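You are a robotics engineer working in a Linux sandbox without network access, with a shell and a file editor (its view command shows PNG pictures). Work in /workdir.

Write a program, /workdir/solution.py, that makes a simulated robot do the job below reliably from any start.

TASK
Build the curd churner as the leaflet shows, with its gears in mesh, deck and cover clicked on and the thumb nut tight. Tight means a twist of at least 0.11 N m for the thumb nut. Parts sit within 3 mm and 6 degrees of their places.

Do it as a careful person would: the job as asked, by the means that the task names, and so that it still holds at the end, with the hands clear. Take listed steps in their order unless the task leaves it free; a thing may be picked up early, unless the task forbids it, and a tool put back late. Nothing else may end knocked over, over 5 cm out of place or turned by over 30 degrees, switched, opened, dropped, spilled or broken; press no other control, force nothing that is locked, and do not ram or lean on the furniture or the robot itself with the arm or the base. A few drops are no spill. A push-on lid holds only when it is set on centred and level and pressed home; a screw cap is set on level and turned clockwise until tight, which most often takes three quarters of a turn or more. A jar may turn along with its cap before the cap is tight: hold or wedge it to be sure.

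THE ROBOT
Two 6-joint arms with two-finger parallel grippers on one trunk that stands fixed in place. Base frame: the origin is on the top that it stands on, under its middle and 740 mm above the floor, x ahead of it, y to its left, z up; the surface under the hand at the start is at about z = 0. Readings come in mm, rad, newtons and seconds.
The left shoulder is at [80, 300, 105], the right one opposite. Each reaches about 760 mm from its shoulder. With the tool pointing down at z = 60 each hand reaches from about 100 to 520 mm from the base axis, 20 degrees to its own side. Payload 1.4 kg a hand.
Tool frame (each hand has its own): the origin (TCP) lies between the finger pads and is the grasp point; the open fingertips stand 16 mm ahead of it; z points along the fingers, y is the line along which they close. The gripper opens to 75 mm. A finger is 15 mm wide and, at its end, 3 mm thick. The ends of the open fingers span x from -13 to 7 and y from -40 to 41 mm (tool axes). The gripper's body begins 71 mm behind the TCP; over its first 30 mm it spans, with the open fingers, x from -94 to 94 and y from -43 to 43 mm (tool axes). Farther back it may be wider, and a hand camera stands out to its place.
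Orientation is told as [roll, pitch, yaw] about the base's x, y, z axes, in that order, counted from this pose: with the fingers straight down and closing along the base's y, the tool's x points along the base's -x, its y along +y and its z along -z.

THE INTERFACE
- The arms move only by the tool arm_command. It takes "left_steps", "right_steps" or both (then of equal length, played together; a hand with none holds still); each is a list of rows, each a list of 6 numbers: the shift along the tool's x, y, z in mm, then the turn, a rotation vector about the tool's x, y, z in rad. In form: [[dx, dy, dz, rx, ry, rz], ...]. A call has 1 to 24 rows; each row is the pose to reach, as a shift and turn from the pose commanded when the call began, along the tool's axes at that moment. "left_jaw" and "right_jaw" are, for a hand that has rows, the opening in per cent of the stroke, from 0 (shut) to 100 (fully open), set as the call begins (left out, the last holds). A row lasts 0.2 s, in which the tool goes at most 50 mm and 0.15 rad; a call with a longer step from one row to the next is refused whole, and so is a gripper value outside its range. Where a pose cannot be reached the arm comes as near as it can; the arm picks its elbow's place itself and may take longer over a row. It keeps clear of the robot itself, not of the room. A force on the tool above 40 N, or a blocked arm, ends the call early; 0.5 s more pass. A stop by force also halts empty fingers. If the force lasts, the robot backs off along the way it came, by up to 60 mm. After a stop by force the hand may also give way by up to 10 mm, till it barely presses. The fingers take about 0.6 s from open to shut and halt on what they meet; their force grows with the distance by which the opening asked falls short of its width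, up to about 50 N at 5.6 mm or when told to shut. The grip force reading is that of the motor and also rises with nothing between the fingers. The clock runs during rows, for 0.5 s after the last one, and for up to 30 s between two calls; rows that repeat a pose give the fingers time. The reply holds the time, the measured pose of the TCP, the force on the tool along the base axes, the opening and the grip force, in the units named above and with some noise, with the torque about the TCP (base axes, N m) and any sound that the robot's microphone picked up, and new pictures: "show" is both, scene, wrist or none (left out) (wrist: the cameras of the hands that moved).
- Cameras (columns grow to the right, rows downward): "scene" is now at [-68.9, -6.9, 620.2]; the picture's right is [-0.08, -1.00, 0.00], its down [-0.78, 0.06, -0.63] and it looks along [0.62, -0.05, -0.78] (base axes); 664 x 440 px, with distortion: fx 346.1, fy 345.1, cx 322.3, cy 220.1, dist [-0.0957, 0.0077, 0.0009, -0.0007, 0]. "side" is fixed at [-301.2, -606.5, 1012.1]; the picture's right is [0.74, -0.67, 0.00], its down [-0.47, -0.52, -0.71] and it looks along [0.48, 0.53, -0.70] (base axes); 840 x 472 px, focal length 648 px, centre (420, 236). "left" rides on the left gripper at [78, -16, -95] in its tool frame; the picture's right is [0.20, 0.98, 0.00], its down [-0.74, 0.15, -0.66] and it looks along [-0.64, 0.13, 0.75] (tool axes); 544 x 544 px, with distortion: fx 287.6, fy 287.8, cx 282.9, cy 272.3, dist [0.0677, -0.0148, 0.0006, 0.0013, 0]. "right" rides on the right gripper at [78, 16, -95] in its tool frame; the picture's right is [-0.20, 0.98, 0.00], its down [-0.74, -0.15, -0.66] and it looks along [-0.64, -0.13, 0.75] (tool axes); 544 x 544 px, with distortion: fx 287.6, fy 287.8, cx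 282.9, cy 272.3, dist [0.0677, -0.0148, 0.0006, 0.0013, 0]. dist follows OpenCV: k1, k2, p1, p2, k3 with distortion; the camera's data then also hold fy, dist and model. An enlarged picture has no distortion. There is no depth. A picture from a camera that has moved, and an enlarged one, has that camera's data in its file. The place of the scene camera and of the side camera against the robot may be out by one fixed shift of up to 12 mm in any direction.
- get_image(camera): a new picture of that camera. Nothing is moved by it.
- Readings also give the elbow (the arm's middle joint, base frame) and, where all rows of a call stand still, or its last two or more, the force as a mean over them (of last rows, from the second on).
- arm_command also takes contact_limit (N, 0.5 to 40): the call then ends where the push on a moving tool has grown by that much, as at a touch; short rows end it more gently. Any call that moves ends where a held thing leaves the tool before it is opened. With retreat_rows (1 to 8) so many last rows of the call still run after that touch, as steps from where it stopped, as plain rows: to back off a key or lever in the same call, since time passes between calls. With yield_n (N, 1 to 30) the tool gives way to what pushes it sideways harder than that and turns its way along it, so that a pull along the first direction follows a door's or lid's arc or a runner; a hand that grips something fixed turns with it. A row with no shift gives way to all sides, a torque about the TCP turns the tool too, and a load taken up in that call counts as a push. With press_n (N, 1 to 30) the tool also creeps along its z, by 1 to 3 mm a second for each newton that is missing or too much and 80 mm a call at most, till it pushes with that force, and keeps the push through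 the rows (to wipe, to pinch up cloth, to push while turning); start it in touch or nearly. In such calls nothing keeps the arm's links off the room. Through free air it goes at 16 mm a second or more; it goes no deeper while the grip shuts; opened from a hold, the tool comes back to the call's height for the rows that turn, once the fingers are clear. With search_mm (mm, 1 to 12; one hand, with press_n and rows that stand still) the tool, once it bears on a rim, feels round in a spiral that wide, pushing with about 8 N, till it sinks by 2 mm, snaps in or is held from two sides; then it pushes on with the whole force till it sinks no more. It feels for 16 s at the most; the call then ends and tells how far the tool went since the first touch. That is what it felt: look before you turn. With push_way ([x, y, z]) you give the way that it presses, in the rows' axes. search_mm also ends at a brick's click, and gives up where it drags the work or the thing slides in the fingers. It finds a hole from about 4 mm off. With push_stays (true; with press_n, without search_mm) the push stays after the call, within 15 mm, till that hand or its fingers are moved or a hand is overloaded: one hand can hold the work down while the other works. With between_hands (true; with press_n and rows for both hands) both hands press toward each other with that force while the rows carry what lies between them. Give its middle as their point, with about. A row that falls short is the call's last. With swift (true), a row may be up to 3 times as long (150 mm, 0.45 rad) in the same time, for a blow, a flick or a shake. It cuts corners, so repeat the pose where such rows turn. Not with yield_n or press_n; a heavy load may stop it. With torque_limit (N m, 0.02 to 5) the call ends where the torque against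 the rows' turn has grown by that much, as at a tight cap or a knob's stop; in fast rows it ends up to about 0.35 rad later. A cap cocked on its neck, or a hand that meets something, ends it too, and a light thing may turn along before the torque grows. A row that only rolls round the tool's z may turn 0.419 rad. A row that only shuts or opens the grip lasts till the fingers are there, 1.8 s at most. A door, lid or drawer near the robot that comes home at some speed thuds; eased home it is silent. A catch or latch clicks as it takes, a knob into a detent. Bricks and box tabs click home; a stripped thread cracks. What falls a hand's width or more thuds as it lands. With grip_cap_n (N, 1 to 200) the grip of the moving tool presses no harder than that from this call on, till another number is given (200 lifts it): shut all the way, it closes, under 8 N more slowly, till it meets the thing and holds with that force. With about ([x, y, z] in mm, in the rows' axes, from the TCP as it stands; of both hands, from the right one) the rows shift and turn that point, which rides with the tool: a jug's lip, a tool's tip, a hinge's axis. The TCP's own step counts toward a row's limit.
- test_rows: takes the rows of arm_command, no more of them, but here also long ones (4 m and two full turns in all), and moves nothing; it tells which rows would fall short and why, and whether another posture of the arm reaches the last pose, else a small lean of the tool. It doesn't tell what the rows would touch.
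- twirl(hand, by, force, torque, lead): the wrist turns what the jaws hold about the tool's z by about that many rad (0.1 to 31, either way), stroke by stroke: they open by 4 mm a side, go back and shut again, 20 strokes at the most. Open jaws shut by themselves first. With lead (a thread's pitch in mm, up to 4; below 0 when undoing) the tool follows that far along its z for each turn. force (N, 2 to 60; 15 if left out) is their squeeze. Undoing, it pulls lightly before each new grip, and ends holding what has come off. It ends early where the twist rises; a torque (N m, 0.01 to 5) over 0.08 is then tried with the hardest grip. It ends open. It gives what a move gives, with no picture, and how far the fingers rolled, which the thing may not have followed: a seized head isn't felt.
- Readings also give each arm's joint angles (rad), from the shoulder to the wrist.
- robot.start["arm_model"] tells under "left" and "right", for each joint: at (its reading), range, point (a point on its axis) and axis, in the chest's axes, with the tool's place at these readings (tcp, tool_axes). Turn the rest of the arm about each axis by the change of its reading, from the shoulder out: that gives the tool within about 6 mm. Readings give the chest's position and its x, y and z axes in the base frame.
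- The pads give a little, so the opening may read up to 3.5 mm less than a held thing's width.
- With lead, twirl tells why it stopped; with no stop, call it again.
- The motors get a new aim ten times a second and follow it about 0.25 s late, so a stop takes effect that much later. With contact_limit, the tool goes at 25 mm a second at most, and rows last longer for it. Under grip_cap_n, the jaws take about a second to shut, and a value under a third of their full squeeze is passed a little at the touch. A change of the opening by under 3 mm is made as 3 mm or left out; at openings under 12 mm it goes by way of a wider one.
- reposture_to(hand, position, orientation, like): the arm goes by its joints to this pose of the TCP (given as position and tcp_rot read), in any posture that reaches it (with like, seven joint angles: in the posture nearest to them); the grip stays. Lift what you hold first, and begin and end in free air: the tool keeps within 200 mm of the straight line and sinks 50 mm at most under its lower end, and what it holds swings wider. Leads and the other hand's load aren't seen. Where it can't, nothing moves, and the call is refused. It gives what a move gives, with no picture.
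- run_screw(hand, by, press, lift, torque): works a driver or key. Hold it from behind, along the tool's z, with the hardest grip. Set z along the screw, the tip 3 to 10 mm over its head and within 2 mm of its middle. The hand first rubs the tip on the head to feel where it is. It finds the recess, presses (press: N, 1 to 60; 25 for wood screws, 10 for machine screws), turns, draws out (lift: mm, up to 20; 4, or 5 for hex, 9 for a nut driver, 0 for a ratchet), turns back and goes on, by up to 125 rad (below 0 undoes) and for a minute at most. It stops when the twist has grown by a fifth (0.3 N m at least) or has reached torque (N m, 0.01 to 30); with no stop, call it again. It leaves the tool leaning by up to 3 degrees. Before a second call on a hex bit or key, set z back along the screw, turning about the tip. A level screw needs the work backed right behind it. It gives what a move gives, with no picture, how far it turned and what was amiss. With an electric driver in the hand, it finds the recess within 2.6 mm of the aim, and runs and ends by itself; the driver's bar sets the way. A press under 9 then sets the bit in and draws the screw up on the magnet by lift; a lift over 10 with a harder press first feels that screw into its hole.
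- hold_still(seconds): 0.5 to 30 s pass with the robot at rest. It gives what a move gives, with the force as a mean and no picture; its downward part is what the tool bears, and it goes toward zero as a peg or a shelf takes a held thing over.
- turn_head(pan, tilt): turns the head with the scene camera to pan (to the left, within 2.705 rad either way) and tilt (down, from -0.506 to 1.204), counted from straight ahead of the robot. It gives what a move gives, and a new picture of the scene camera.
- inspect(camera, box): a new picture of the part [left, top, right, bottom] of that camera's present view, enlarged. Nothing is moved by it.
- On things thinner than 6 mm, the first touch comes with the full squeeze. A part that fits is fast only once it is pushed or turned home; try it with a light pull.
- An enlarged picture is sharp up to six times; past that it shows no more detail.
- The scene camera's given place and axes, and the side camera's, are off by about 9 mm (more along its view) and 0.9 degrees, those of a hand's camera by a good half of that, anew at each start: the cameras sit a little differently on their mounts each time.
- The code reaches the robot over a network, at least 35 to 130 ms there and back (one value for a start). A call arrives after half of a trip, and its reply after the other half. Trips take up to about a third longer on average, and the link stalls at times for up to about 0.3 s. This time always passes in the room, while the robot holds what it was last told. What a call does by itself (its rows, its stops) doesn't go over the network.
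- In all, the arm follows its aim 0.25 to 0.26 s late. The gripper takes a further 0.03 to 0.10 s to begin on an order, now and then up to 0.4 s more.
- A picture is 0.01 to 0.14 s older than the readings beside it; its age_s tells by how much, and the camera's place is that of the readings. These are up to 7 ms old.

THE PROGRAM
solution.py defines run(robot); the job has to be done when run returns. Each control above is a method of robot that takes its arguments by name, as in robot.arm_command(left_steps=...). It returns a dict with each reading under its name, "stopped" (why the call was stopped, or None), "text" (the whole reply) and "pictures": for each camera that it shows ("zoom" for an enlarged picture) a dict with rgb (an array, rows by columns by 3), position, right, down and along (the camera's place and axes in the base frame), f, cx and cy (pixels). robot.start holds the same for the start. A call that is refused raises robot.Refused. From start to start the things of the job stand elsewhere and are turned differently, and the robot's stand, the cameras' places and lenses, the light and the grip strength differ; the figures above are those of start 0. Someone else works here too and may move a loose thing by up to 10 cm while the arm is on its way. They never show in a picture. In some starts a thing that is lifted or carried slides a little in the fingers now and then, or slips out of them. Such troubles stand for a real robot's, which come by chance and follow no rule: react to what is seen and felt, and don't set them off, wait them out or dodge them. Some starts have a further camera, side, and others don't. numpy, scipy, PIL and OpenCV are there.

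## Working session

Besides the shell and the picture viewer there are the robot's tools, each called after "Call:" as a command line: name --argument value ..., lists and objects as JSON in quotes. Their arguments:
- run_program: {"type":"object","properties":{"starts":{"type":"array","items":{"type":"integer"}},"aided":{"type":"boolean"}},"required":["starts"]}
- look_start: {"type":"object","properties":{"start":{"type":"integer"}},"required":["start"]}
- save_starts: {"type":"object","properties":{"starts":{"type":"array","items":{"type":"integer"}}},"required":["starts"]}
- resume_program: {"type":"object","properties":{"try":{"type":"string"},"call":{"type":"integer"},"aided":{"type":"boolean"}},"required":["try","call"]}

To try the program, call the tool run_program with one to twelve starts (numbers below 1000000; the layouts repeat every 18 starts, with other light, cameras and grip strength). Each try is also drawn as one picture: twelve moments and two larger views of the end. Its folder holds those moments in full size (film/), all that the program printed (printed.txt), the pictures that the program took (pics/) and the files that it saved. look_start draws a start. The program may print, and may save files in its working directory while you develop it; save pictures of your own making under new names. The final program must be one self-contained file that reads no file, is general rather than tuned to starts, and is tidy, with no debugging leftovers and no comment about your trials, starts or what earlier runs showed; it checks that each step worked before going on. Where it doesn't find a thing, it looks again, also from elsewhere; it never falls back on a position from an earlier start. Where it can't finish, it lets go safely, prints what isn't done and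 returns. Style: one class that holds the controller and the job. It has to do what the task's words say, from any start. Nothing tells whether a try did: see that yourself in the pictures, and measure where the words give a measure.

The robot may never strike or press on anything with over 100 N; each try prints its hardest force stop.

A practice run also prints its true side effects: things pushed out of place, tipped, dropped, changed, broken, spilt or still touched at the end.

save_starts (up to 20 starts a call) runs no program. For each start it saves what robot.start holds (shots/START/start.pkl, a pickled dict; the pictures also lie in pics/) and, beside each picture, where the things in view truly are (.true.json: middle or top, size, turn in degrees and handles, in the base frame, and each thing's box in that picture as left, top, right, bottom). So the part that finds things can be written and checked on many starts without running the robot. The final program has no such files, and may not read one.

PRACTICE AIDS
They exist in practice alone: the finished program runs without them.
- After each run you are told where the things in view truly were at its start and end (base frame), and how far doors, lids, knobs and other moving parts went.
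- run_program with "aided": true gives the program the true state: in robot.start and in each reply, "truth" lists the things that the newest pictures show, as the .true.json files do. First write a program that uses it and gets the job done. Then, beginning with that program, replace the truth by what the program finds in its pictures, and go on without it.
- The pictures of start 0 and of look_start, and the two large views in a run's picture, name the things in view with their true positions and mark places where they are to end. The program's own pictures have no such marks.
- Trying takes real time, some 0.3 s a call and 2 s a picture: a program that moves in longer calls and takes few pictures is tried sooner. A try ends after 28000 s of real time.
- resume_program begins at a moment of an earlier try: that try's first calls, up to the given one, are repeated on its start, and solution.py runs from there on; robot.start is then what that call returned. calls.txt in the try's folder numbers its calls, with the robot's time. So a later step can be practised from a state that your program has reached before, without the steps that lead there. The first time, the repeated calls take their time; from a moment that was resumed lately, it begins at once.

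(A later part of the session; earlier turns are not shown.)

```bash
cd /workdir && sed -n 1000,1400p final.py
```

```text
        spare = [(rooms(between(arm, tool, end, parts)) - wanted).min() for end in ends]
        if max(spare) > 0:
            return ends[np.argmax(spare)]
    return eased(arm, lifted)


def grips_of(thing, fine):
    """The ways to hold a thing from above: the tool's poses in its frame, the width and the point held, and a cost.

    The fine ones are those with which it can be put into its seat."""
    rows = []
    for rank, (width, low, high, site) in enumerate([*thing.kind.grips, *(() if fine else thing.kind.rough)]):
        yaws = np.r_[np.arctan2(*(thing.pose @ site)[2, 1::-1]) + np.arange(24) * np.pi / 12, 0, np.pi]
        for lean in FINE_LEANS if fine else np.radians(np.arange(-180, 180, 6)):
            dip, half, along = 5.5 * abs(np.sin(lean)), min(high - low, 22) / 2, np.cos(lean)
            deepest = (half - dip) / max(abs(along), 0.5)
            for depth in {np.clip(deepest, 3, most) for most in (11, 6)} if fine else (3, 7):
                height = max(high - half, low + dip + depth * along) if along > -0.5 else high - half
                pinch = Z * min(height, high - 1)
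                cost = 2 * rank + 0.1 * (half - depth) + 1.5 * fine * lean ** 2
                for yaw in yaws:
                    pose = site @ pointing(pinch, yaw, lean) @ frame(Z * (depth - TIP))
                    slope, down = thing.pose[2, :3] @ pose[:3, 1:3]
                    if down < -0.45 and abs(slope) < (0.5 if fine else 0.14):
                        rows.append((pose, width, carry(site, pinch), cost + 3 * (1 + down) + 5 * slope ** 2))
    poses, widths, pinches, costs = (np.array([row[column] for row in rows]) for column in range(4))
    poses = poses.reshape(-1, 4, 4)
    for width in np.unique(widths):
        pinching = clearance(poses, finger_balls(width + 1), [body(thing.kind, frame())]) < 0
        costs[pinching & (widths == width)] = np.inf
    return Record(poses=poses, widths=widths, pinches=pinches, costs=costs)


def resting_poses(thing, spot, lean):
    """Poses of a thing tipped to a lean from the upright, turned in all ways, that touch the board at a spot."""
    tilt, hull, poses = tilt_of(thing.pose), thing.kind.hull, []
    headings = [thing.pose[:3, 2] * [1, 1, 0] + 1e-6 * X] if tilt < 2.9 else [X, Y, -X, -Y]
    for heading in headings:
        axes = turn(unit(np.cross(Z, heading)) * (lean - tilt)) @ thing.pose[:3, :3]
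        points = hull @ axes.T
        foot = np.r_[(points.min(0) + points.max(0))[:2] / 2, points[:, 2].min()]
        poses += [frame(spot, yaw) @ frame(-foot, axes) for yaw in tipped(Z, *range(0, 360, 20))]
    return np.array(poses)


def strain(arm, tools):
    """A cost for how near these poses bring the arm to its limits; infinite where it can't take them."""
    joints = readings_for(arm, tools, arm.joints)
    room = np.minimum(joints - arm.limits[0], arm.limits[1] - joints)
    reach = np.linalg.norm(tools[..., :2, 3] - arm.points[0, :2], axis=-1)
    cost = (25 * (np.maximum(0.25 - room, 0) ** 2).sum(-1) + 40 * np.maximum(0.62 - room[..., 2], 0) ** 2
            + 0.1 * joints[..., 5] ** 2 + 0.5 * np.cos(joints[..., 4]) ** 2
            + (np.maximum(reach - 330, 0) / 130) ** 2 + (np.maximum(200 - reach, 0) / 70) ** 2)
    return np.where((room > [0.1, 0.1, 0.3, 0.1, 0.1, 0.1]).all(-1), cost, np.inf)


def burden(arm, tools, openings, things, close, so_far):
    """Add to some costs the strain of these poses and their nearness to the robot and to things; the close things
    may be nearer."""
    cost = so_far + strain(arm, tools)
    for opening in np.unique(openings):
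        chosen, balls = np.flatnonzero(np.isfinite(cost) & (openings == opening)), hand_balls(arm, opening)
        gap = 3 * clearance(tools[chosen], balls, close) + 3
        gap[gap > 2] = np.minimum(gap[gap > 2], clearance(tools[chosen[gap > 2]], balls, things))
        cost[chosen] += np.where(gap > 2, 12 / np.clip(gap, 1, 15), np.inf)
        chosen = chosen[gap > 2]
        gap = np.minimum(*(self_gap(arm, readings_for(arm, raised(tools[chosen], height), arm.joints), opening)
                           for height in (0, 35)))
        cost[chosen] += np.where(gap > -6, 0.1 * np.maximum(22 - gap, 0) ** 2, np.inf)
    return cost


def above(tool, thing):
    """The tool raised till its fingertips are well clear of a thing."""
    top = carry(thing.pose, thing.kind.hull)[:, 2].max()
    return raised(tool, max(20, top + 16 - carry(tool, fingers(40).points)[:, 2].min()))


# The job

FINE = (2.5, 2, 1.5, 1, 0.8, 0.6, 0.5, 0.4, 0.4)
SOUGHT = (DECK, JAR, BIG_GEAR, CRANK, COVER, NUT, SMALL_GEAR, BEATER)
LOOKOUTS = ((340, 260, -1.2), (300, 330, 0.2), (270, 200, 1.2), (215, 130, -1.5), (250, 250, -1.7))  # x, y, yaw
SLIDE = 15  # mm that a part may slide down between the fingers on its way
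THREAD = 6.0  # mm that the nut runs down its post, one a turn
TIGHT = 0.36  # N m, as read; the wrist's own friction makes up to 0.15 of that
PLAY_OF_CRANK = 0.04  # rad by which the crank trails the fingers that lead it
TROUBLES = (RuntimeError, ValueError, IndexError, cv2.error)  # a step that went wrong, or a fit with nothing to go on


def gate(height, mouth=(0, 0, 0), radius=0.0, tilt=0.0, aside=0.0, twist=0.0):
    """A place, so high above its seat, where a part has to find its way onto something.

    Where no chamfer leads it, the hole at mouth (part's frame) is offered tilted and a little aside, so that
    its low edge catches and centres it. With twist, the part is turned to and fro till it drops (degrees)."""
    return Record(height=height, mouth=np.array(mouth, float), radius=radius, tilt=np.radians(tilt), aside=aside,
                  twist=np.radians(twist))


def step(kind, place, over, gates, yaws=(0,), stray=0, droop=0):
    """A step of the leaflet, in the jar's frame.

    over: the height above its seat at which the part is free to move sideways; yaws: how it may be turned there;
    stray, droop: how far it may turn by itself once it is let go, and how far its weight then tilts it (degrees)."""
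    return Record(kind=kind, place=place, over=over, gates=gates, yaws=np.radians(yaws), stray=np.radians(stray),
                  droop=np.radians(droop), clicks=kind is DECK or kind is COVER, part=None, seat=None)


def leaflet():
    """The steps in their order. The yaws are those at which the gears' teeth fall between each other."""
    sides = [(pin, phase + np.arange(0, 360, 30)) for pin, phase in zip(PINS, (17.24, 12.76))]
    return [*(step(BEATER, (*pin, 7), 69, [gate(14)], yaws, 45) for pin, yaws in sides),
            step(DECK, (0, 0, 64.1), 33, [gate(19.6), gate(5.5, (0, 0, 0), 62, 1.8, 1.8)]),
            *(step(SMALL_GEAR, (*pin, 74.6), 24, [gate(15.5, twist=10)], yaws, 15) for pin, yaws in sides),
            step(BIG_GEAR, (*POST, 74.6), 62, [gate(55.5), gate(45.5), gate(8, twist=3)],
                 np.array([0, 4, 9, 13, 17, 22]) * 360 / 26, 30),
            step(COVER, (0, 0, 89.8), 48,
                 [gate(25.6), gate(14.8, (*POST, 4.4), 9, 6.5, 0.9), gate(4.4, (*POST, 0), twist=1.2)]),
            step(CRANK, (*POST, 109.05), 28, [gate(10.8, (0, 0, 0), 8, 8, 0.9, 4)], stray=25, droop=2.8),
            step(NUT, (*POST, 126.4), 12, [gate(3.7)], np.arange(0, 360, 15))]


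def read_pose(reply, hand):
    return frame(reply[hand + '_position'], Rotation.from_euler('xyz', reply[hand + '_tcp_rot']).as_matrix() @ DOWN)


class Churner:
    """Builds the churner. Poses are 4 x 4 matrices in mm, in a base frame that is set right by the work board."""

    def __init__(self, robot):
        self.robot, self.reply, self.heard = robot, robot.start, ''
        self.arms = [new_arm(robot.start, hand) for hand in ('left', 'right')]
        self.lenses = dict(robot.start['pictures'])
        for arm in self.arms:
            arm.ordered = read_pose(robot.start, arm.hand)
            arm.mount = inverse(arm.ordered) @ as_view(self.lenses[arm.hand]).read
            arm.joints, arm.sag, arm.stick = joints_for(arm, arm.ordered), np.zeros(6), STICTION.copy()
            arm.side, arm.held, arm.watching = np.sign(arm.points[0, 1]), None, 0
        self.steps, self.loose, self.jar, self.board, self.tight = leaflet(), [], None, None, False
        self.heading, self.tried, self.refuted, self.upset = np.zeros(3), [], [], False
        self.take(robot.start)

    # Moving the arms

    def ask(self, control, **arguments):
        try:
            return getattr(self.robot, control)(**arguments)
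        except self.robot.Refused as refusal:
            raise RuntimeError('%s was refused: %s' % (control, refusal))

    def take(self, reply):
        """Take in the readings of a reply."""
        self.reply = reply
        self.heard += ''.join(line for line in reply['text'].split('\n') if line.startswith('heard'))
        for arm in self.arms:
            joints = joints_for(arm, read_pose(reply, arm.hand))
            moved = np.where(np.abs(joints - arm.joints) > 0.003, joints - arm.joints, 0)
            arm.ways = np.where(moved != 0, np.sign(moved), arm.ways)
            forget(arm, np.linalg.norm(moved))
            arm.joints, arm.opening = joints, reply[arm.hand + '_opening']

    def tool(self, arm):
        return true_tool(arm, arm.joints)

    def other(self, arm):
        return self.arms[arm is self.arms[0]]

    def reposture(self, arm, joints):
        """Give the arm an absolute aim, so that its commanded pose is known."""
        goal = chain(arm, np.clip(joints, *(arm.limits + [[0.04], [-0.04]])))[0]
        angles = Rotation.from_matrix(goal[:3, :3] @ DOWN).as_euler('xyz')
        self.take(self.ask('reposture_to', hand=arm.hand, position=goal[:3, 3].tolist(), orientation=angles.tolist()))
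        arm.ordered = goal

    def drive(self, arm, aims, opening=None, **options):
        """Send the joints' aims as rows. Returns whether they ended at the torque asked; other stops are trouble."""
        if not np.isfinite(aims).all():
            raise RuntimeError('the %s hand cannot reach its goal' % arm.hand)
        poses, longest = [arm.ordered], np.array([45, 0.14]) * (2.5 if options.get('swift') else 1)
        for aim in aims:
            last, step = poses[-1], offset(chain(arm, np.clip(aim, *(arm.limits + [[0.04], [-0.04]])))[0], poses[-1])
            count = int((np.linalg.norm(step.reshape(2, 3), axis=1) / longest).max()) + 1
            poses += [nudged(last, step * part / count) for part in range(1, count + 1)]
        if opening is not None:
            options[arm.hand + '_jaw'] = float(np.clip(opening / 0.75, 0, 100))
        for first in range(1, len(poses), 24):
            steps = [inverse(arm.ordered) @ pose for pose in poses[first:first + 24]]
            options[arm.hand + '_steps'] = [[*step[:3, 3].tolist(), *rotvec(step).tolist()] for step in steps]
            self.take(self.ask('arm_command', **options))
            arm.ordered, why = arm.ordered @ steps[-1], self.reply['stopped']
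            if 'out of reach' in self.reply['text']:
                arm.ordered = read_pose(self.reply, arm.hand)
                self.reposture(arm, joints_for(arm, poses[first - 1]))
                raise RuntimeError('the %s hand does not get through' % arm.hand)
            if why:
                arm.ordered = read_pose(self.reply, arm.hand)
                self.reposture(arm, arm.joints + arm.sag)
                if 'torque grew' in why:
                    return True
                raise RuntimeError(why)
        return False

    def follow(self, arm, path, free=True, pushes=0, **options):
        """Lead the joints' readings along a path, making up for their sag and friction; pushes add to the aims."""
        wanted, ways, aims = arm.joints, np.zeros(6), []
        for joints in path:
            moving = ~(np.abs(joints - wanted) < 0.0012)
            ways = np.where(moving, np.sign(joints - wanted), ways)
            wanted = np.where(moving, joints, wanted)
            aims.append(wanted + arm.sag + ways * arm.stick)
        stopped = self.drive(arm, np.array(aims) + pushes, **options)
        if free:
            short = np.clip(wanted - arm.joints, -0.012, 0.012) * np.abs(ways)
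            arm.sag = np.clip(arm.sag + 0.3 * short, -0.05, 0.05)
            arm.stick = np.clip(arm.stick + 0.12 * short * ways, 0.4 * STICTION, 3 * STICTION)
        return stopped

    def swing(self, arm, goal, **options):
        """Move all joints evenly to their goal, easing in and out."""
        count = int(np.abs((goal - arm.joints) * [1, 1, 1, 0.8, 0.7, 0.6]).max() / 0.055) + 4
        parts = (1 - np.cos(np.linspace(0, np.pi, count + 1)[1:])) / 2
        self.follow(arm, arm.joints + np.outer(parts, goal - arm.joints), **options)

    def glide(self, arm, goal, pace=8.0, **options):
        """Move the tool straight to its true goal, by about so many mm a row, leaning where the wrist needs it."""
        start = self.tool(arm)
        step = offset(goal, start)
        count = int(max(np.linalg.norm(step[:3]), 150 * np.linalg.norm(step[3:])) / pace) + 2
        tools = between(arm, start, goal, np.sin(np.linspace(0, np.pi / 2, count + 1)[1:]))
        self.follow(arm, readings_for(arm, tools, arm.joints), **options)

    def home_in(self, arm, goal, point, allowed=(0.5, 0.5, 1.2, 0.01, 0.01, 0.012), tries=4):
        """Bring the tool to its goal, judged at a point in the tool's frame, by moving as few joints as serve."""
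        for _ in range(tries):
            miss = offset(goal @ frame(point), self.tool(arm) @ frame(point)) / allowed
            if np.abs(miss).max() < 1:
                break
            tool, points, axes = chain(arm, arm.joints)
            slopes = (np.c_[np.cross(axes, carry(tool, point) - points), axes] / allowed).T
            choices = []
            for code in range(1, 64):
                used = slopes * (code >> np.arange(6) & 1)
                step = np.linalg.solve(used.T @ used + 1e-6 * np.eye(6), used.T @ miss)
                if not (np.abs(step[used.any(0)]) < 0.0013).any():
                    choices.append((np.sum((miss - used @ step) ** 2) + np.sum((0.0018 * used) ** 2), code, step))
            if choices:
                self.follow(arm, [arm.joints + min(choices)[2]] * 2)

    def route(self, arm, start, goal, opening):
        """The lowest clear way between two poses, as the two raised poses between which the joints move evenly."""
        load = carry(arm.grip, skin(arm.held.kind)) if arm.held else np.zeros((0, 3))
        balls = np.r_[hand_balls(arm, opening), finger_balls(opening / 2), finger_balls(0),
                      np.c_[load, np.full(len(load), 2)]]
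        things, best = self.obstacles(arm.held) + [self.board], Record(gap=3, ends=None)
        unknown = [body(UNKNOWN, self.board.pose)] * bool(self.upset or self.missing())
        for room, height in product((35, 70, 8), np.arange(min(start[2, 3], goal[2, 3]), 320, 10)):
            ends = np.array([aloft(arm, pose, height, opening, room) for pose in (start, goal)])
            first, last = readings_for(arm, ends, arm.joints)
            if np.isfinite(last - first).all():
                path = np.linspace(first, last, int(np.abs(last - first).max() / 0.03) + 2)
                tools = np.array([true_tool(arm, joints) for joints in path])
                gap = min(clearance(tools, balls, things + unknown).min(), self_gap(arm, path, opening, load).min() + 8)
                for pose, end in zip((start, goal), ends):
                    if np.linalg.norm((end - pose)[:2, 3]) > 1:
                        slope = between(arm, pose, end, np.linspace(0.1, 0.9, 9))
                        gap = min(gap, clearance(slope, balls, things).min())
                if gap > best.gap + 0.1:
                    best = Record(gap=gap, ends=ends)
                if gap > 14:
                    break
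        if best.ends is None:
            raise RuntimeError('there is no clear way for the %s hand' % arm.hand)
        return best.ends

    def travel(self, arm, goal, opening=None):
        """Go up as far as needed, across, and down to a goal."""
        start, arm.watching = self.tool(arm), 0
        first, last = self.route(arm, start, goal, max(arm.opening, opening or 0))
        if np.linalg.norm(offset(first, start)[:3]) > 1:
            self.glide(arm, first, 12)
        self.swing(arm, readings_for(arm, last, arm.joints), opening=opening)
        if np.linalg.norm(offset(last, goal)[:3]) > 1:
            self.glide(arm, goal, 10)

    def park(self, arm):
        """Take a hand out of the way and out of sight."""
        rest = joints_for(arm, pointing([-20, 600 * arm.side, 230], 1.83 * arm.side, 0.45))
        if np.abs(arm.joints - rest).max() > 0.1:
            if self.board is None:
                self.swing(arm, rest)
            else:
                self.travel(arm, true_tool(arm, rest))

    def watch(self, arm, away=230):
        """Bring a free hand to where its camera sees the jar from the side, at least so far away."""
        if arm.watching < away:
            place = self.jar.pose[:3, 3] + [0, away * arm.side, 160]
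            self.travel(arm, eased(arm, pointing(place, -arm.side * np.pi / 2, 0.45)), 75)
            arm.watching = away

    def jaws(self, arm, opening):
        self.drive(arm, [joints_for(arm, arm.ordered)] * 4, opening=opening)

    def press(self, arm, force, point):
        """Push straight down through a point with so many newtons, and ease off again."""
        lead = force * lead_for_push(arm, arm.joints, point)
        lead += arm.stick * np.clip(lead / arm.stick, -1, 1)
        rest = arm.joints + arm.sag
        self.drive(arm, rest + np.outer([0.2, 0.4, 0.6, 0.8, 1, 1], lead))
        self.drive(arm, rest + np.outer([0.6, 0.3, 0.1], lead))
        forget(arm, force / 20)

    # Seeing

    def enlarge(self, camera, box):
        """An enlarged picture of a box, given in shares of the camera's view."""
        size = np.tile(self.lenses[camera]['rgb'].shape[1::-1], 2)
        return self.ask('inspect', camera=camera, box=np.round(box * size).astype(int).tolist())['pictures']['zoom']

    def zoom(self, camera, sights, margin):
        """An enlarged picture around some lines of sight (camera axes), with a margin in radians."""
        lens = self.lenses[camera]
        size = np.array(lens['rgb'].shape[1::-1])
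        matrix = np.array([[lens['f'], 0, lens['cx']], [0, lens.get('fy', lens['f']), lens['cy']], [0, 0, 1]])
        flat = np.clip(sights[:, :2] / np.maximum(sights[:, 2:], 1e-3), -1.3, 1.3)
        pixels = cv2.projectPoints(np.c_[flat, np.ones(len(flat))], np.zeros(3), np.zeros(3), matrix,
                                   np.array(lens.get('dist', np.zeros(5)), float))[0][:, 0]
        low, high = (pixels.min(0) - margin * lens['f']) / size, (pixels.max(0) + margin * lens['f']) / size
        half = np.clip((high - low).max(), 1 / 6, 1) / 2
        centre = np.clip((low + high) / 2, half, 1 - half)
        return self.enlarge(camera, np.r_[centre - half, centre + half])

    def mosaic(self, camera, lefts, tops, share, focal):
        boxes = [np.array([left, top, left + share, top + share]) for top in tops for left in lefts]
        return stitched([self.enlarge(camera, box) for box in boxes], focal)

    def panorama(self):
        """A sharp view of the whole work top."""
        return as_view(self.mosaic('scene', np.linspace(0, 0.7, 4), (0.29, 0.53), 0.3, 1100), self.head)

    def scene_view(self, things):
        points = np.concatenate([carry(thing.pose, thing.shape.points) for thing in things])
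        return as_view(self.zoom('scene', carry(inverse(self.head.pose), points), 0.03), self.head)

    def hand_view(self, arm, thing, rig=None, margin=0.04):
        """A hand's view of a thing; its camera stands fixed unless a rig is given."""
        rig = rig or rig_at(self.tool(arm) @ true_mount(arm))
        doubt = 0 if rig.info is None else np.trace(np.linalg.inv(rig.info)[3:, 3:]) ** 0.5
        sights = carry(inverse(rig.pose) @ thing.pose, thing.kind.hull)
        return as_view(self.zoom(arm.hand, sights, margin + 2 * doubt), rig)

    def hand_rig(self, arm):
        """The hand's camera, as loose as the arm's errors are in doubt."""
        forget(arm, 0.05)
        camera, slopes = camera_slopes(arm, arm.joints)
        return rig_at(camera, np.linalg.inv(slopes @ arm.doubt @ slopes.T), slopes=slopes)

    def things(self, *but):
        churner = [self.jar] + [step.part for step in self.steps if step.part] if self.jar else []
        return [thing for thing in churner + self.loose + self.pegs if not any(thing is other for other in but)]

    def obstacles(self, *but):
        backdrop = body(BACKDROP, self.board.pose @ frame((0, 160, -BOARD_TOP), turn(-X * 0.5)))
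        return self.things(*but) + [body(STOCK, self.board.pose), backdrop]

    def blinds(self, *but):
        """All that may hide something: the things, and the robot itself."""
        hands = [blind(shape, self.tool(arm)) for arm in self.arms
                 for shape in (fingers(arm.opening, FINGER), HOUSING, BRACKET)]
        return self.things(*but) + hands + [blind(limbs(arm), base_shift(arm)) for arm in self.arms]

    def casing(self):
        """The jar with what is clicked onto it, as one kind of thing."""
        parts = [body(JAR, frame())] + [body(step.kind, step.seat) for step in self.steps if step.part and step.clicks]
        shape = merged(parts, frame())
        return Record(**{**vars(JAR), 'shape': shape, 'hull': shape.points, 'mark': (0, 0, 45 if parts[1:] else 6)})

    def place_jar(self, pose):
        self.jar, self.heading = body(JAR, levelled(pose, BOARD_TOP)), pose[:3, 0]
        for step in self.steps:
            if step.part:
                step.part.pose = self.jar.pose @ step.seat

    def missing(self):
        """The kinds of the things whose places are not known, one for each thing."""
        counts = [sum(step.kind is kind and not step.part for step in self.steps) + (kind is JAR and not self.jar)
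                  - sum(thing.kind is kind for thing in self.loose) for kind in SOUGHT]
        return [kind for kind, count in zip(SOUGHT, counts) for _ in range(count)]

    def get_bearings(self):
        """Turn the head to the work, and set its camera right by the board. Returns its view of the work top."""
        for pan, tilt in ((0.08, 0.98), (0.15, 0.95), (0.0, 1.01)):
            self.take(self.ask('turn_head', pan=pan, tilt=tilt))
            self.lenses['scene'], self.head = self.reply['pictures']['scene'], None
            view = self.panorama()
            self.head, seen = loosen(view.rig, 12, 0.9), sight_board(view)
            board = loosen(body(BOARD, levelled(view.read @ seen, BOARD_TOP)), [200, 200, 0.01], [0.001, 0.001, 20])
            self.head.pose = board.pose @ inverse(seen)
            settle([view], [board], (3, 3, 3, 2.5, 2, 2, 1.5, 1, 1))
            if agreement(view, board)[0] > 0.25:
                self.board, self.head.info, board.info = board, None, None
```

```bash
cd /workdir && sed -n 1400,1750p final.py
```

```text
                self.board, self.head.info, board.info = board, None, None
                self.pegs = [body(PEG, board.pose @ frame((*peg, 0))) for peg in PEGS]
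                return view
        raise RuntimeError('the work board is not seen')

    def survey(self, view, fallen):
        """Seek the missing things in a view of the work top; after trouble, also as they may lie after a fall."""
        masks, area = colour_masks(view, self.board), work_area(view)
        for sought in self.missing():
            blinds, mask = self.blinds(*self.pegs), masks[sought.colour] & area
            for part in blinds if sought.colour == 'white' else self.things(*self.pegs):
                mask &= 1 - cv2.dilate(silhouette(view, part), np.ones((7, 7)))
            looks = self.casing() if sought is JAR else sought
            refuted = [thing for thing in self.refuted if thing.kind is sought]
            share, thing = best_candidate(view, looks, mask, self.board, self.loose, refuted, blinds, fallen)
            if share < sought.sure + (0 if view.rig is self.head else 0.08):
                continue
            if sought is JAR:
                self.place_jar(thing.pose @ spin(Z * np.pi * (thing.pose[:3, 0] @ self.heading < 0)))
            else:
                self.loose.append(thing)

    def search(self):
        """Seek what the head does not see with the hands' cameras."""
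        for (x, y, yaw), arm in product(LOOKOUTS, self.arms):
            if self.missing() and arm.held is None:
                self.travel(arm, eased(arm, pointing([x, y * arm.side, 190], yaw * arm.side)), 75)
                self.find_arm(arm)
                picture = self.mosaic(arm.hand, (0, 0.45), (0, 0.45), 0.55, 520)
                self.survey(as_view(picture, rig_at(self.tool(arm) @ true_mount(arm))), True)
                self.park(arm)
        if not self.jar:
            raise RuntimeError('the jar is not found')

    def find_fingers(self, arm):
        """Learn how the hand's camera sits on the hand from where it sees the open fingers."""
        mount, slopes = true_mount(arm), np.eye(len(arm.errors))[MOUNT]
        rig = rig_at(mount, np.linalg.inv(arm.doubt[MOUNT, MOUNT]))
        tips, sight = body(kind('fingers', fingers(75), []), frame()), unit(TIP * Z - mount[:3, 3])
        view = as_view(self.zoom(arm.hand, carry(inverse(mount), fingers(75, FINGER[3:]).points), 0.1), rig)
        seen = matches(view, tips, [frame(sight * depth) for depth in range(-16, 17, 4)], 16, (), 0.8)
        share = place_camera(view, tips, seen[:5], FINE)
        if share > 0.5:
            learn(arm, slopes, offset(rig.pose, mount), rig.doubt)
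        return share > 0.5

    def find_arm(self, arm):
        """Learn an arm's errors from where its camera sees everything on the board."""
        world = body(kind('world', merged([self.board, *self.things()], self.board.pose), []), self.board.pose)
        world.kind.hull, rig = JAR.hull, self.hand_rig(arm)
        view = as_view(self.enlarge(arm.hand, np.array([0, 0, 1, 1])), rig)
        hand = [blind(fingers(arm.opening, FINGER), self.tool(arm))]
        draws = np.random.default_rng(0).normal(size=(30, 6)) @ np.linalg.cholesky(np.linalg.inv(rig.info)).T
        poses = [rig.guess @ inverse(nudged(rig.guess, draw)) @ world.pose for draw in [np.zeros(6), *draws]]
        seen = matches(view, world, poses, 35, hand, 3)
        share = place_camera(view, world, seen[:5], (10, 8, 6, 5, 4, 3, *FINE[:6]), riders=hand)
        hand = [blind(hand[0].shape, rig.pose @ inverse(true_mount(arm)))]
        settle([view], [loosen(world, 0.7, 0.15)], FINE[3:], hand)
        if share > 0.55:
            learn(arm, rig.slopes, offset(rig.pose, rig.guess), rig.doubt)
        return share > 0.55

    def get_ready(self):
        """Clear the view, find everything, and learn how each arm differs from its readings."""
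        for arm in self.arms:
            for x, y in ((380, 300), (300, 500), (150, 550)):
                yaw = np.arctan2((y - 300) * arm.side, x - 80)
                self.reposture(arm, joints_for(arm, pointing([x, y * arm.side, 175], yaw, 0.3)))
                self.jaws(arm, 75)
                if self.find_fingers(arm):
                    break
            else:
                raise RuntimeError('the %s hand does not see its fingers' % arm.hand)
            self.park(arm)
        self.survey(self.get_bearings(), False)
        centre = (self.jar or self.board).pose[:3, 3]
        for arm in self.arms:
            way, seen = unit((centre - arm.points[0]) * [1, 1, 0]), 0
            for back, height, yaw in ((60, 170, 0), (60, 140, 0.8), (60, 140, -0.8), (120, 170, -0.4), (120, 170, 0.4),
                                      (170, 150, 0)):
                if seen < 3:
                    tool = pointing(centre - back * way + height * Z, np.arctan2(way[1], way[0]) + yaw, 0.2)
                    self.swing(arm, readings_for(arm, eased(arm, tool), arm.joints))
                    seen += self.find_arm(arm)
            if not seen:
                raise RuntimeError('the %s hand does not find its place' % arm.hand)
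            self.park(arm)
        self.search()

    def check_grip(self, arm):
        """Measure how the held thing sits between the fingers. Returns it."""
        thing, tool = arm.held, self.tool(arm)
        if arm.opening < arm.width - 5:
            raise RuntimeError('the %s has slipped out of the hand' % thing.kind.name)
        squared = 2 if abs(arm.grip[1, 2]) < 0.7 else 1
        pinch, axis = carry(arm.grip, arm.pinch), arm.grip[:3, squared]
        thing.pose = tool @ frame(-pinch[1] * Y) @ spin(np.cross(axis, unit(axis * [1, 0, 1])), pinch) @ arm.grip
        across, axis = tool[:3, 1], thing.pose[:3, squared]
        site = frame(carry(thing.pose, arm.pinch), np.c_[np.cross(across, axis), across, axis])
        expected, blinds, fits = thing.pose, self.blinds(thing), []
        slight = product([0], range(-2, 3), [0])
        gross = product((0, 10, 20), range(-8, 9, 2), range(-6, 7, 3))
        for reach, slide, moves in ((6, 2, slight), (14, 8, gross)):
            thing.pose = expected
            loosen(thing, [slide, 0.25, slide], [0.5, 2 * slide, 5], site)
            view = self.hand_view(arm, thing, margin=slide / 55)
            poses = [frame(drop * tool[:3, 2]) @ site @ spin(0.06 * np.array([0, tilt, yaw])) @ inverse(site) @ expected
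                     for drop, tilt, yaw in moves]
            seen = matches(view, thing, poses, reach, blinds, 0.6)[:slide // 2]
            fits.append((place_thing(view, thing, seen, FINE, blinds), thing.pose, thing.doubt))
            if fits[-1][0] > 0.52:
                break
        share, thing.pose, thing.doubt = max(fits, key=lambda fit: fit[0])
        if thing.kind is SMALL_GEAR:
            resolve_aliases([view], thing, FINE[3:], blinds)
        thing.info = None
        if share < 0.35:
            thing.pose, arm.chances = expected, 0
            raise RuntimeError('the %s is not seen in the hand' % thing.kind.name)
        arm.grip = inverse(tool) @ thing.pose
        if arm.chances and carry(arm.grip, arm.pinch)[2] > TIP + 2:
            arm.chances = 0
            raise RuntimeError('the %s has slid down between the fingers' % thing.kind.name)
        return thing

    def look(self, arms, thing, parts=(), reach=8):
        """Measure a resting thing, made of the given parts, and what the first hand holds; learn the arms' errors."""
        held = [self.check_grip(arms[0])] if arms[0].held else []
        blinds, flat = self.blinds(thing, *parts), tilt_of(thing.pose) < 0.03 and thing.pose[2, 3] < BOARD_TOP + 3
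        floor = BOARD_TOP * (thing.pose[2, 3] > BOARD_TOP / 2)
        before = thing.pose = levelled(thing.pose, floor) if flat else thing.pose
        loosen(thing, [2, 2, 0.1 if flat else 1.5], [0.05, 0.05, 3] if flat else 5, frame(middle(thing)))
        turns = [spin(Z * angle, middle(thing)) for angle in (0, -0.06, 0.06)]
        scene = self.scene_view([thing, *held])
        share = place_thing(scene, thing, [before], FINE[3:], blinds)
        if share < 0.65:
            seen = matches(scene, thing, [pose @ before for pose in turns], reach, blinds)
            share = place_thing(scene, thing, [thing.pose, *seen], FINE[2:], blinds)
        if share < 0.4 or agreement(scene, thing, blinds)[1] < 25:
            thing.pose, share = before, 0
        views, fixed = [self.hand_view(arm, thing, self.hand_rig(arm)) for arm in arms], body(thing.kind, thing.pose)
        rigs, covered = [view.rig for view in views], any(part.kind is DECK for part in held)
        for view in views[covered:]:
            seen = matches(view, fixed, [pose @ fixed.pose for pose in turns], reach, blinds, 0.8)
            place_camera(view, fixed, [fixed.pose, *seen[:2]], FINE[2:], blinds)
        for part in held:
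            if covered:
                outside = [Record(**{**vars(view), 'rig': rig_at(view.rig.pose)}) for view in [scene, *views[1:]]]
                seen = loosen(body(part.kind, part.pose), 3, 1)
                settle(outside, [seen], (5, 4, 3, *FINE[:5]), self.blinds(part))
                rigs[0].pose = seen.pose @ inverse(part.pose) @ rigs[0].guess
            part.info, part.rides = np.linalg.inv(part.doubt), rigs[0]
            part.guess, part.pose = part.pose, rigs[0].pose @ inverse(rigs[0].guess) @ part.pose
        views += [scene] if held or share else []
        settle(views, [thing, *held], FINE[2:], blinds)
        if thing.kind.aliases:
            resolve_aliases(views, thing, FINE[3:], blinds)
        for part in (thing, *held):
            part.info = part.rides = None
        if support(views, thing, blinds) < 0.38:
            self.refuted.append(body(thing.kind, before))
            raise RuntimeError('the %s is not where it was' % thing.kind.name)
        for arm, rig in zip(arms, rigs):
            learn(arm, rig.slopes, offset(rig.pose, rig.guess), rig.doubt)
        for part in held:
            arms[0].grip = inverse(self.tool(arms[0])) @ part.pose

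    def look_at_jar(self, arm):
        whole, other = body(self.casing(), self.jar.pose), self.other(arm)
        parts = [self.jar] + [step.part for step in self.steps if step.part and step.clicks]
        self.look([arm, other] if other.watching else [arm], whole, parts)
        self.place_jar(whole.pose)

    def check_seat(self, arm, step):
        """Measure how a step's part sits on the churner, with the other hand watching.

        Returns how high it is above its seat, or None if it is not seen there."""
        self.look_at_jar(arm)
        seated, blinds = body(step.kind, self.jar.pose @ step.seat), self.blinds(step.part)
        views = [self.hand_view(each, seated, margin=0.08) for each in (arm, self.other(arm))]
        views.append(self.scene_view([seated]))
        turns = np.linspace(-step.stray, step.stray, 2 * int(step.stray / 0.06) + 1)
        guesses = sorted((body(step.kind, seated.pose @ spin(Z * angle) @ spin(Y * step.droop)) for angle in turns),
                         key=lambda guess: -support(views, guess, blinds))[:3]
        guesses += [body(step.kind, raised(seated.pose, gate.height)) for gate in step.gates]
        for guess in guesses:
            settle(views, [loosen(guess, [0.3, 0.3, 2], [0.3, 0.3, 3])], FINE, blinds)
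        shares = [support(views, guess, blinds) for guess in guesses]
        best = inverse(seated.pose) @ guesses[np.argmax(shares)].pose
        if max(shares) < 0.35:
            return None
        step.seat = step.seat @ spin(Z * yaw_of(best))
        self.place_jar(self.jar.pose)
        return best[2, 3]

    def confirm(self, arm, step):
        """See that a part which was let go sits in its seat. Returns how high it is above that."""
        height = self.check_seat(arm, step)
        if height is None or height > 2.5:
            step.part, self.tight = None, False
            raise RuntimeError('the %s is not seen in its seat' % step.kind.name)
        return height

    # Planning

    def turned(self, step, yaws):
        """The poses of a step's part in its seat, turned by some angles."""
        return np.array([self.jar.pose @ frame(step.place, turn(Z * yaw)) for yaw in yaws])

    def seats(self, step):
        """The poses that a part may have in its seat, and what speaks against each."""
        yaws, costs = step.yaws, np.zeros(len(step.yaws))
        if step.kind is SMALL_GEAR:
            beater = next(other for other in self.steps if other.place[:2] == step.place[:2])
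            costs = 30 * np.abs(wrapped(yaws - yaw_of(beater.seat), np.pi / 2))
        if step.kind is CRANK:
            yaws = yaws + wrapped(yaw_of(self.step_of(BIG_GEAR).seat), np.pi / 3)
        return self.turned(step, yaws), costs

    def step_of(self, kind):
        return next(step for step in self.steps if step.kind is kind)

    def restings(self, thing):
        """Poses in which a thing may be let go on the board, the more upright the better, and their costs."""
        spots = carry(self.board.pose, [(x, y, 0) for x in range(-320, 321, 20) for y in range(-100, 101, 20)])
        others, tilt, goals, costs = self.obstacles(thing), tilt_of(thing.pose), [], []
        room, points = np.minimum(gaps(spots + 8 * Z, others), gaps(spots + 50 * Z, others) - 20), skin(thing.kind)
        leans = [(lean, 8 * lean) for lean in np.radians(np.arange(0, thing.kind.drop + 1, 15))]
        if tilt > 2.3:
            leans.append((tilt - 1.3, 20))
        if tilt > 0.8:
            leans.append((tilt, 40))
        for arm in self.arms:
            ways = (arm.points[0] - spots) * [1, 1, 0]
            worth = 150 / np.clip(room, 1, 90) + ((np.linalg.norm(ways, axis=1) - 280) / 110) ** 2
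            for _ in range(3):
                best = worth.argmin()
                for lean, cost in leans:
                    poses = resting_poses(thing, spots[best], lean)
                    averted = (1 - poses[:, :3, 2] @ unit(ways[best])) * (lean > 0.8)
                    crowded = np.array([gaps(carry(pose, points), others).min() < 8 for pose in poses])
                    goals.append(poses[~crowded])
                    costs.append((cost + worth[best] + 12 * averted)[~crowded])
                worth[np.linalg.norm(spots - spots[best], axis=1) < 70] = 1e3
        return np.concatenate(goals), np.concatenate(costs)

    def best_carry(self, thing, grips, goals, costs, lift, last):
        """The best arm and grip to carry a thing to one of some goals, if there is any.

        The last plan is favoured, and those that were tried in vain are shunned."""
        others, picks, plans = self.obstacles(thing), thing.pose @ grips.poses, []
        for arm in self.arms:
            picking = burden(arm, picks, grips.widths + 16, others, [thing, self.board], grips.costs)
            for tried in self.tried:
                apart = np.linalg.norm((picks - tried.tool) * [0.7, 0.7, 0.7, 0.02], axis=(1, 2))
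                if tried is last:
                    picking += 2 * apart + 8 * (arm is not last.arm)
                elif tried.arm is arm:
                    picking += 25 * np.exp(-4 * apart ** 2)
            slope, down = (goals[:, 2, :3] @ grips.poses[:, :3, axis].T for axis in (1, 2))
            goal, grip = np.nonzero(np.isfinite(picking) & (np.abs(slope) < 0.2) & (down < -0.45))
            places = goals[goal] @ grips.poses[grip]
            total = picking[grip] + costs[goal] + strain(arm, raised(places, lift))
            total = burden(arm, places, grips.widths[grip] + 8, others, [self.board], total)
            if np.isfinite(total).any():
                grip = grip[total.argmin()]
                plans.append(Record(cost=total.min(), arm=arm, thing=thing, grip=grips.poses[grip], tool=picks[grip],
                                    width=grips.widths[grip], pinch=grips.pinches[grip]))
        return min(plans, key=lambda plan: plan.cost, default=None)

    def plan(self, things, step, last=None):
        """The best way to carry one of some things into its seat; failing that, to where it can be taken better."""
        for final in (True, False):
            plans = [self.best_carry(thing, grips_of(thing, True), *self.seats(step), step.over, last) if final else
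                     self.best_carry(thing, grips_of(thing, False), *self.restings(thing), 30, last)
                     for thing in things if not final or tilt_of(thing.pose) < 0.8]
            if any(plans):
                return Record(**vars(min(filter(None, plans), key=lambda plan: plan.cost)), final=final)
        raise RuntimeError('there is no way to take the %s' % step.kind.name)

    def best_goal(self, arm, goals, costs, lift):
        """Of some poses for the held thing, the one that suits the arm best."""
        tools = goals @ inverse(arm.grip)
        costs = burden(arm, tools, np.full(len(tools), arm.width + 8), self.obstacles(arm.held), [self.board],
                       costs + strain(arm, raised(tools, lift)))
        if not np.isfinite(costs).any():
            arm.chances = 0
            raise RuntimeError('the %s cannot be put in place as it is held' % arm.held.kind.name)
        return goals[costs.argmin()]

    # Handling the parts

    def fetch(self, step):
        """Take up a part for a step. Returns the arm that holds it."""
        things = [thing for thing in self.loose if thing.kind is step.kind]
        if not things:
            raise RuntimeError('the %s is not found' % step.kind.name)
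        plan = self.plan(things, step)
        thing, self.heard = plan.thing, ''
        for _ in range(3):
            last, other = plan, self.other(plan.arm)
            self.tried.append(plan)
            if not other.watching or other.side * (thing.pose[1, 3] - self.jar.pose[1, 3]) > -40:
                self.park(other)
            self.travel(plan.arm, above(plan.tool, thing), plan.width + 16)
            self.look([plan.arm], thing)
            plan = self.plan([thing], step, last)
            turned = np.linalg.norm(offset(plan.tool, last.tool)[3:])
            if plan.arm is last.arm and plan.width == last.width and turned < 0.4:
                break
        else:
            raise RuntimeError('no grip on the %s settles' % thing.kind.name)
        arm = plan.arm
        self.glide(arm, above(plan.tool, thing))
        self.glide(arm, raised(plan.tool, 4))
        self.look([arm], thing)
        tool = min((thing.pose @ alias @ plan.grip for alias in [frame(), *thing.kind.aliases]),
                   key=lambda tool: np.linalg.norm(offset(tool, plan.tool)[3:]))
        pinch = carry(inverse(plan.grip), plan.pinch)
        self.home_in(arm, tool, pinch, (0.8, 0.8, 0.8, 0.02, 0.02, 0.03))
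        self.jaws(arm, 0)
        if abs(arm.opening + 1.5 - plan.width) > 3.5:
            raise RuntimeError('the fingers have missed the %s' % thing.kind.name)
        arm.held, arm.grip, arm.width = thing, inverse(self.tool(arm)) @ thing.pose, plan.width
        arm.pinch, arm.chances = carry(inverse(thing.pose) @ tool, pinch), 2 * plan.final
        self.tried, self.refuted = [], []
        self.glide(arm, raised(self.tool(arm), 20))
        self.check_grip(arm)
        return arm

    def release(self, arm, thing, opening):
        arm.held = None
        self.drive(arm, [arm.joints + arm.sag] * 4, opening=opening)
        self.glide(arm, above(self.tool(arm), thing))

    def set_down(self, arm):
        """Put the held thing on a free spot of the board, as upright as the arm can."""
        thing = arm.held
        thing.pose = self.tool(arm) @ arm.grip
        goal = self.best_goal(arm, *self.restings(thing), 30)
        self.park(self.other(arm))
        self.travel(arm, raised(goal, 25) @ inverse(arm.grip))
        self.glide(arm, raised(goal, 4) @ inverse(arm.grip))
        self.glide(arm, raised(goal, -2.5) @ inverse(arm.grip), 2, free=False)
        thing.pose = goal
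        self.release(arm, thing, arm.width + 16)
        if tilt_of(goal) > 0.1:
            self.take_stock()

    def offered(self, arm, step, height, mouth=(0, 0, 0), aside=0.0, tilt=0.0, yaw=0.0):
        """The tool's pose that holds a part over its seat: shifted and tilted toward the arm, and turned."""
```

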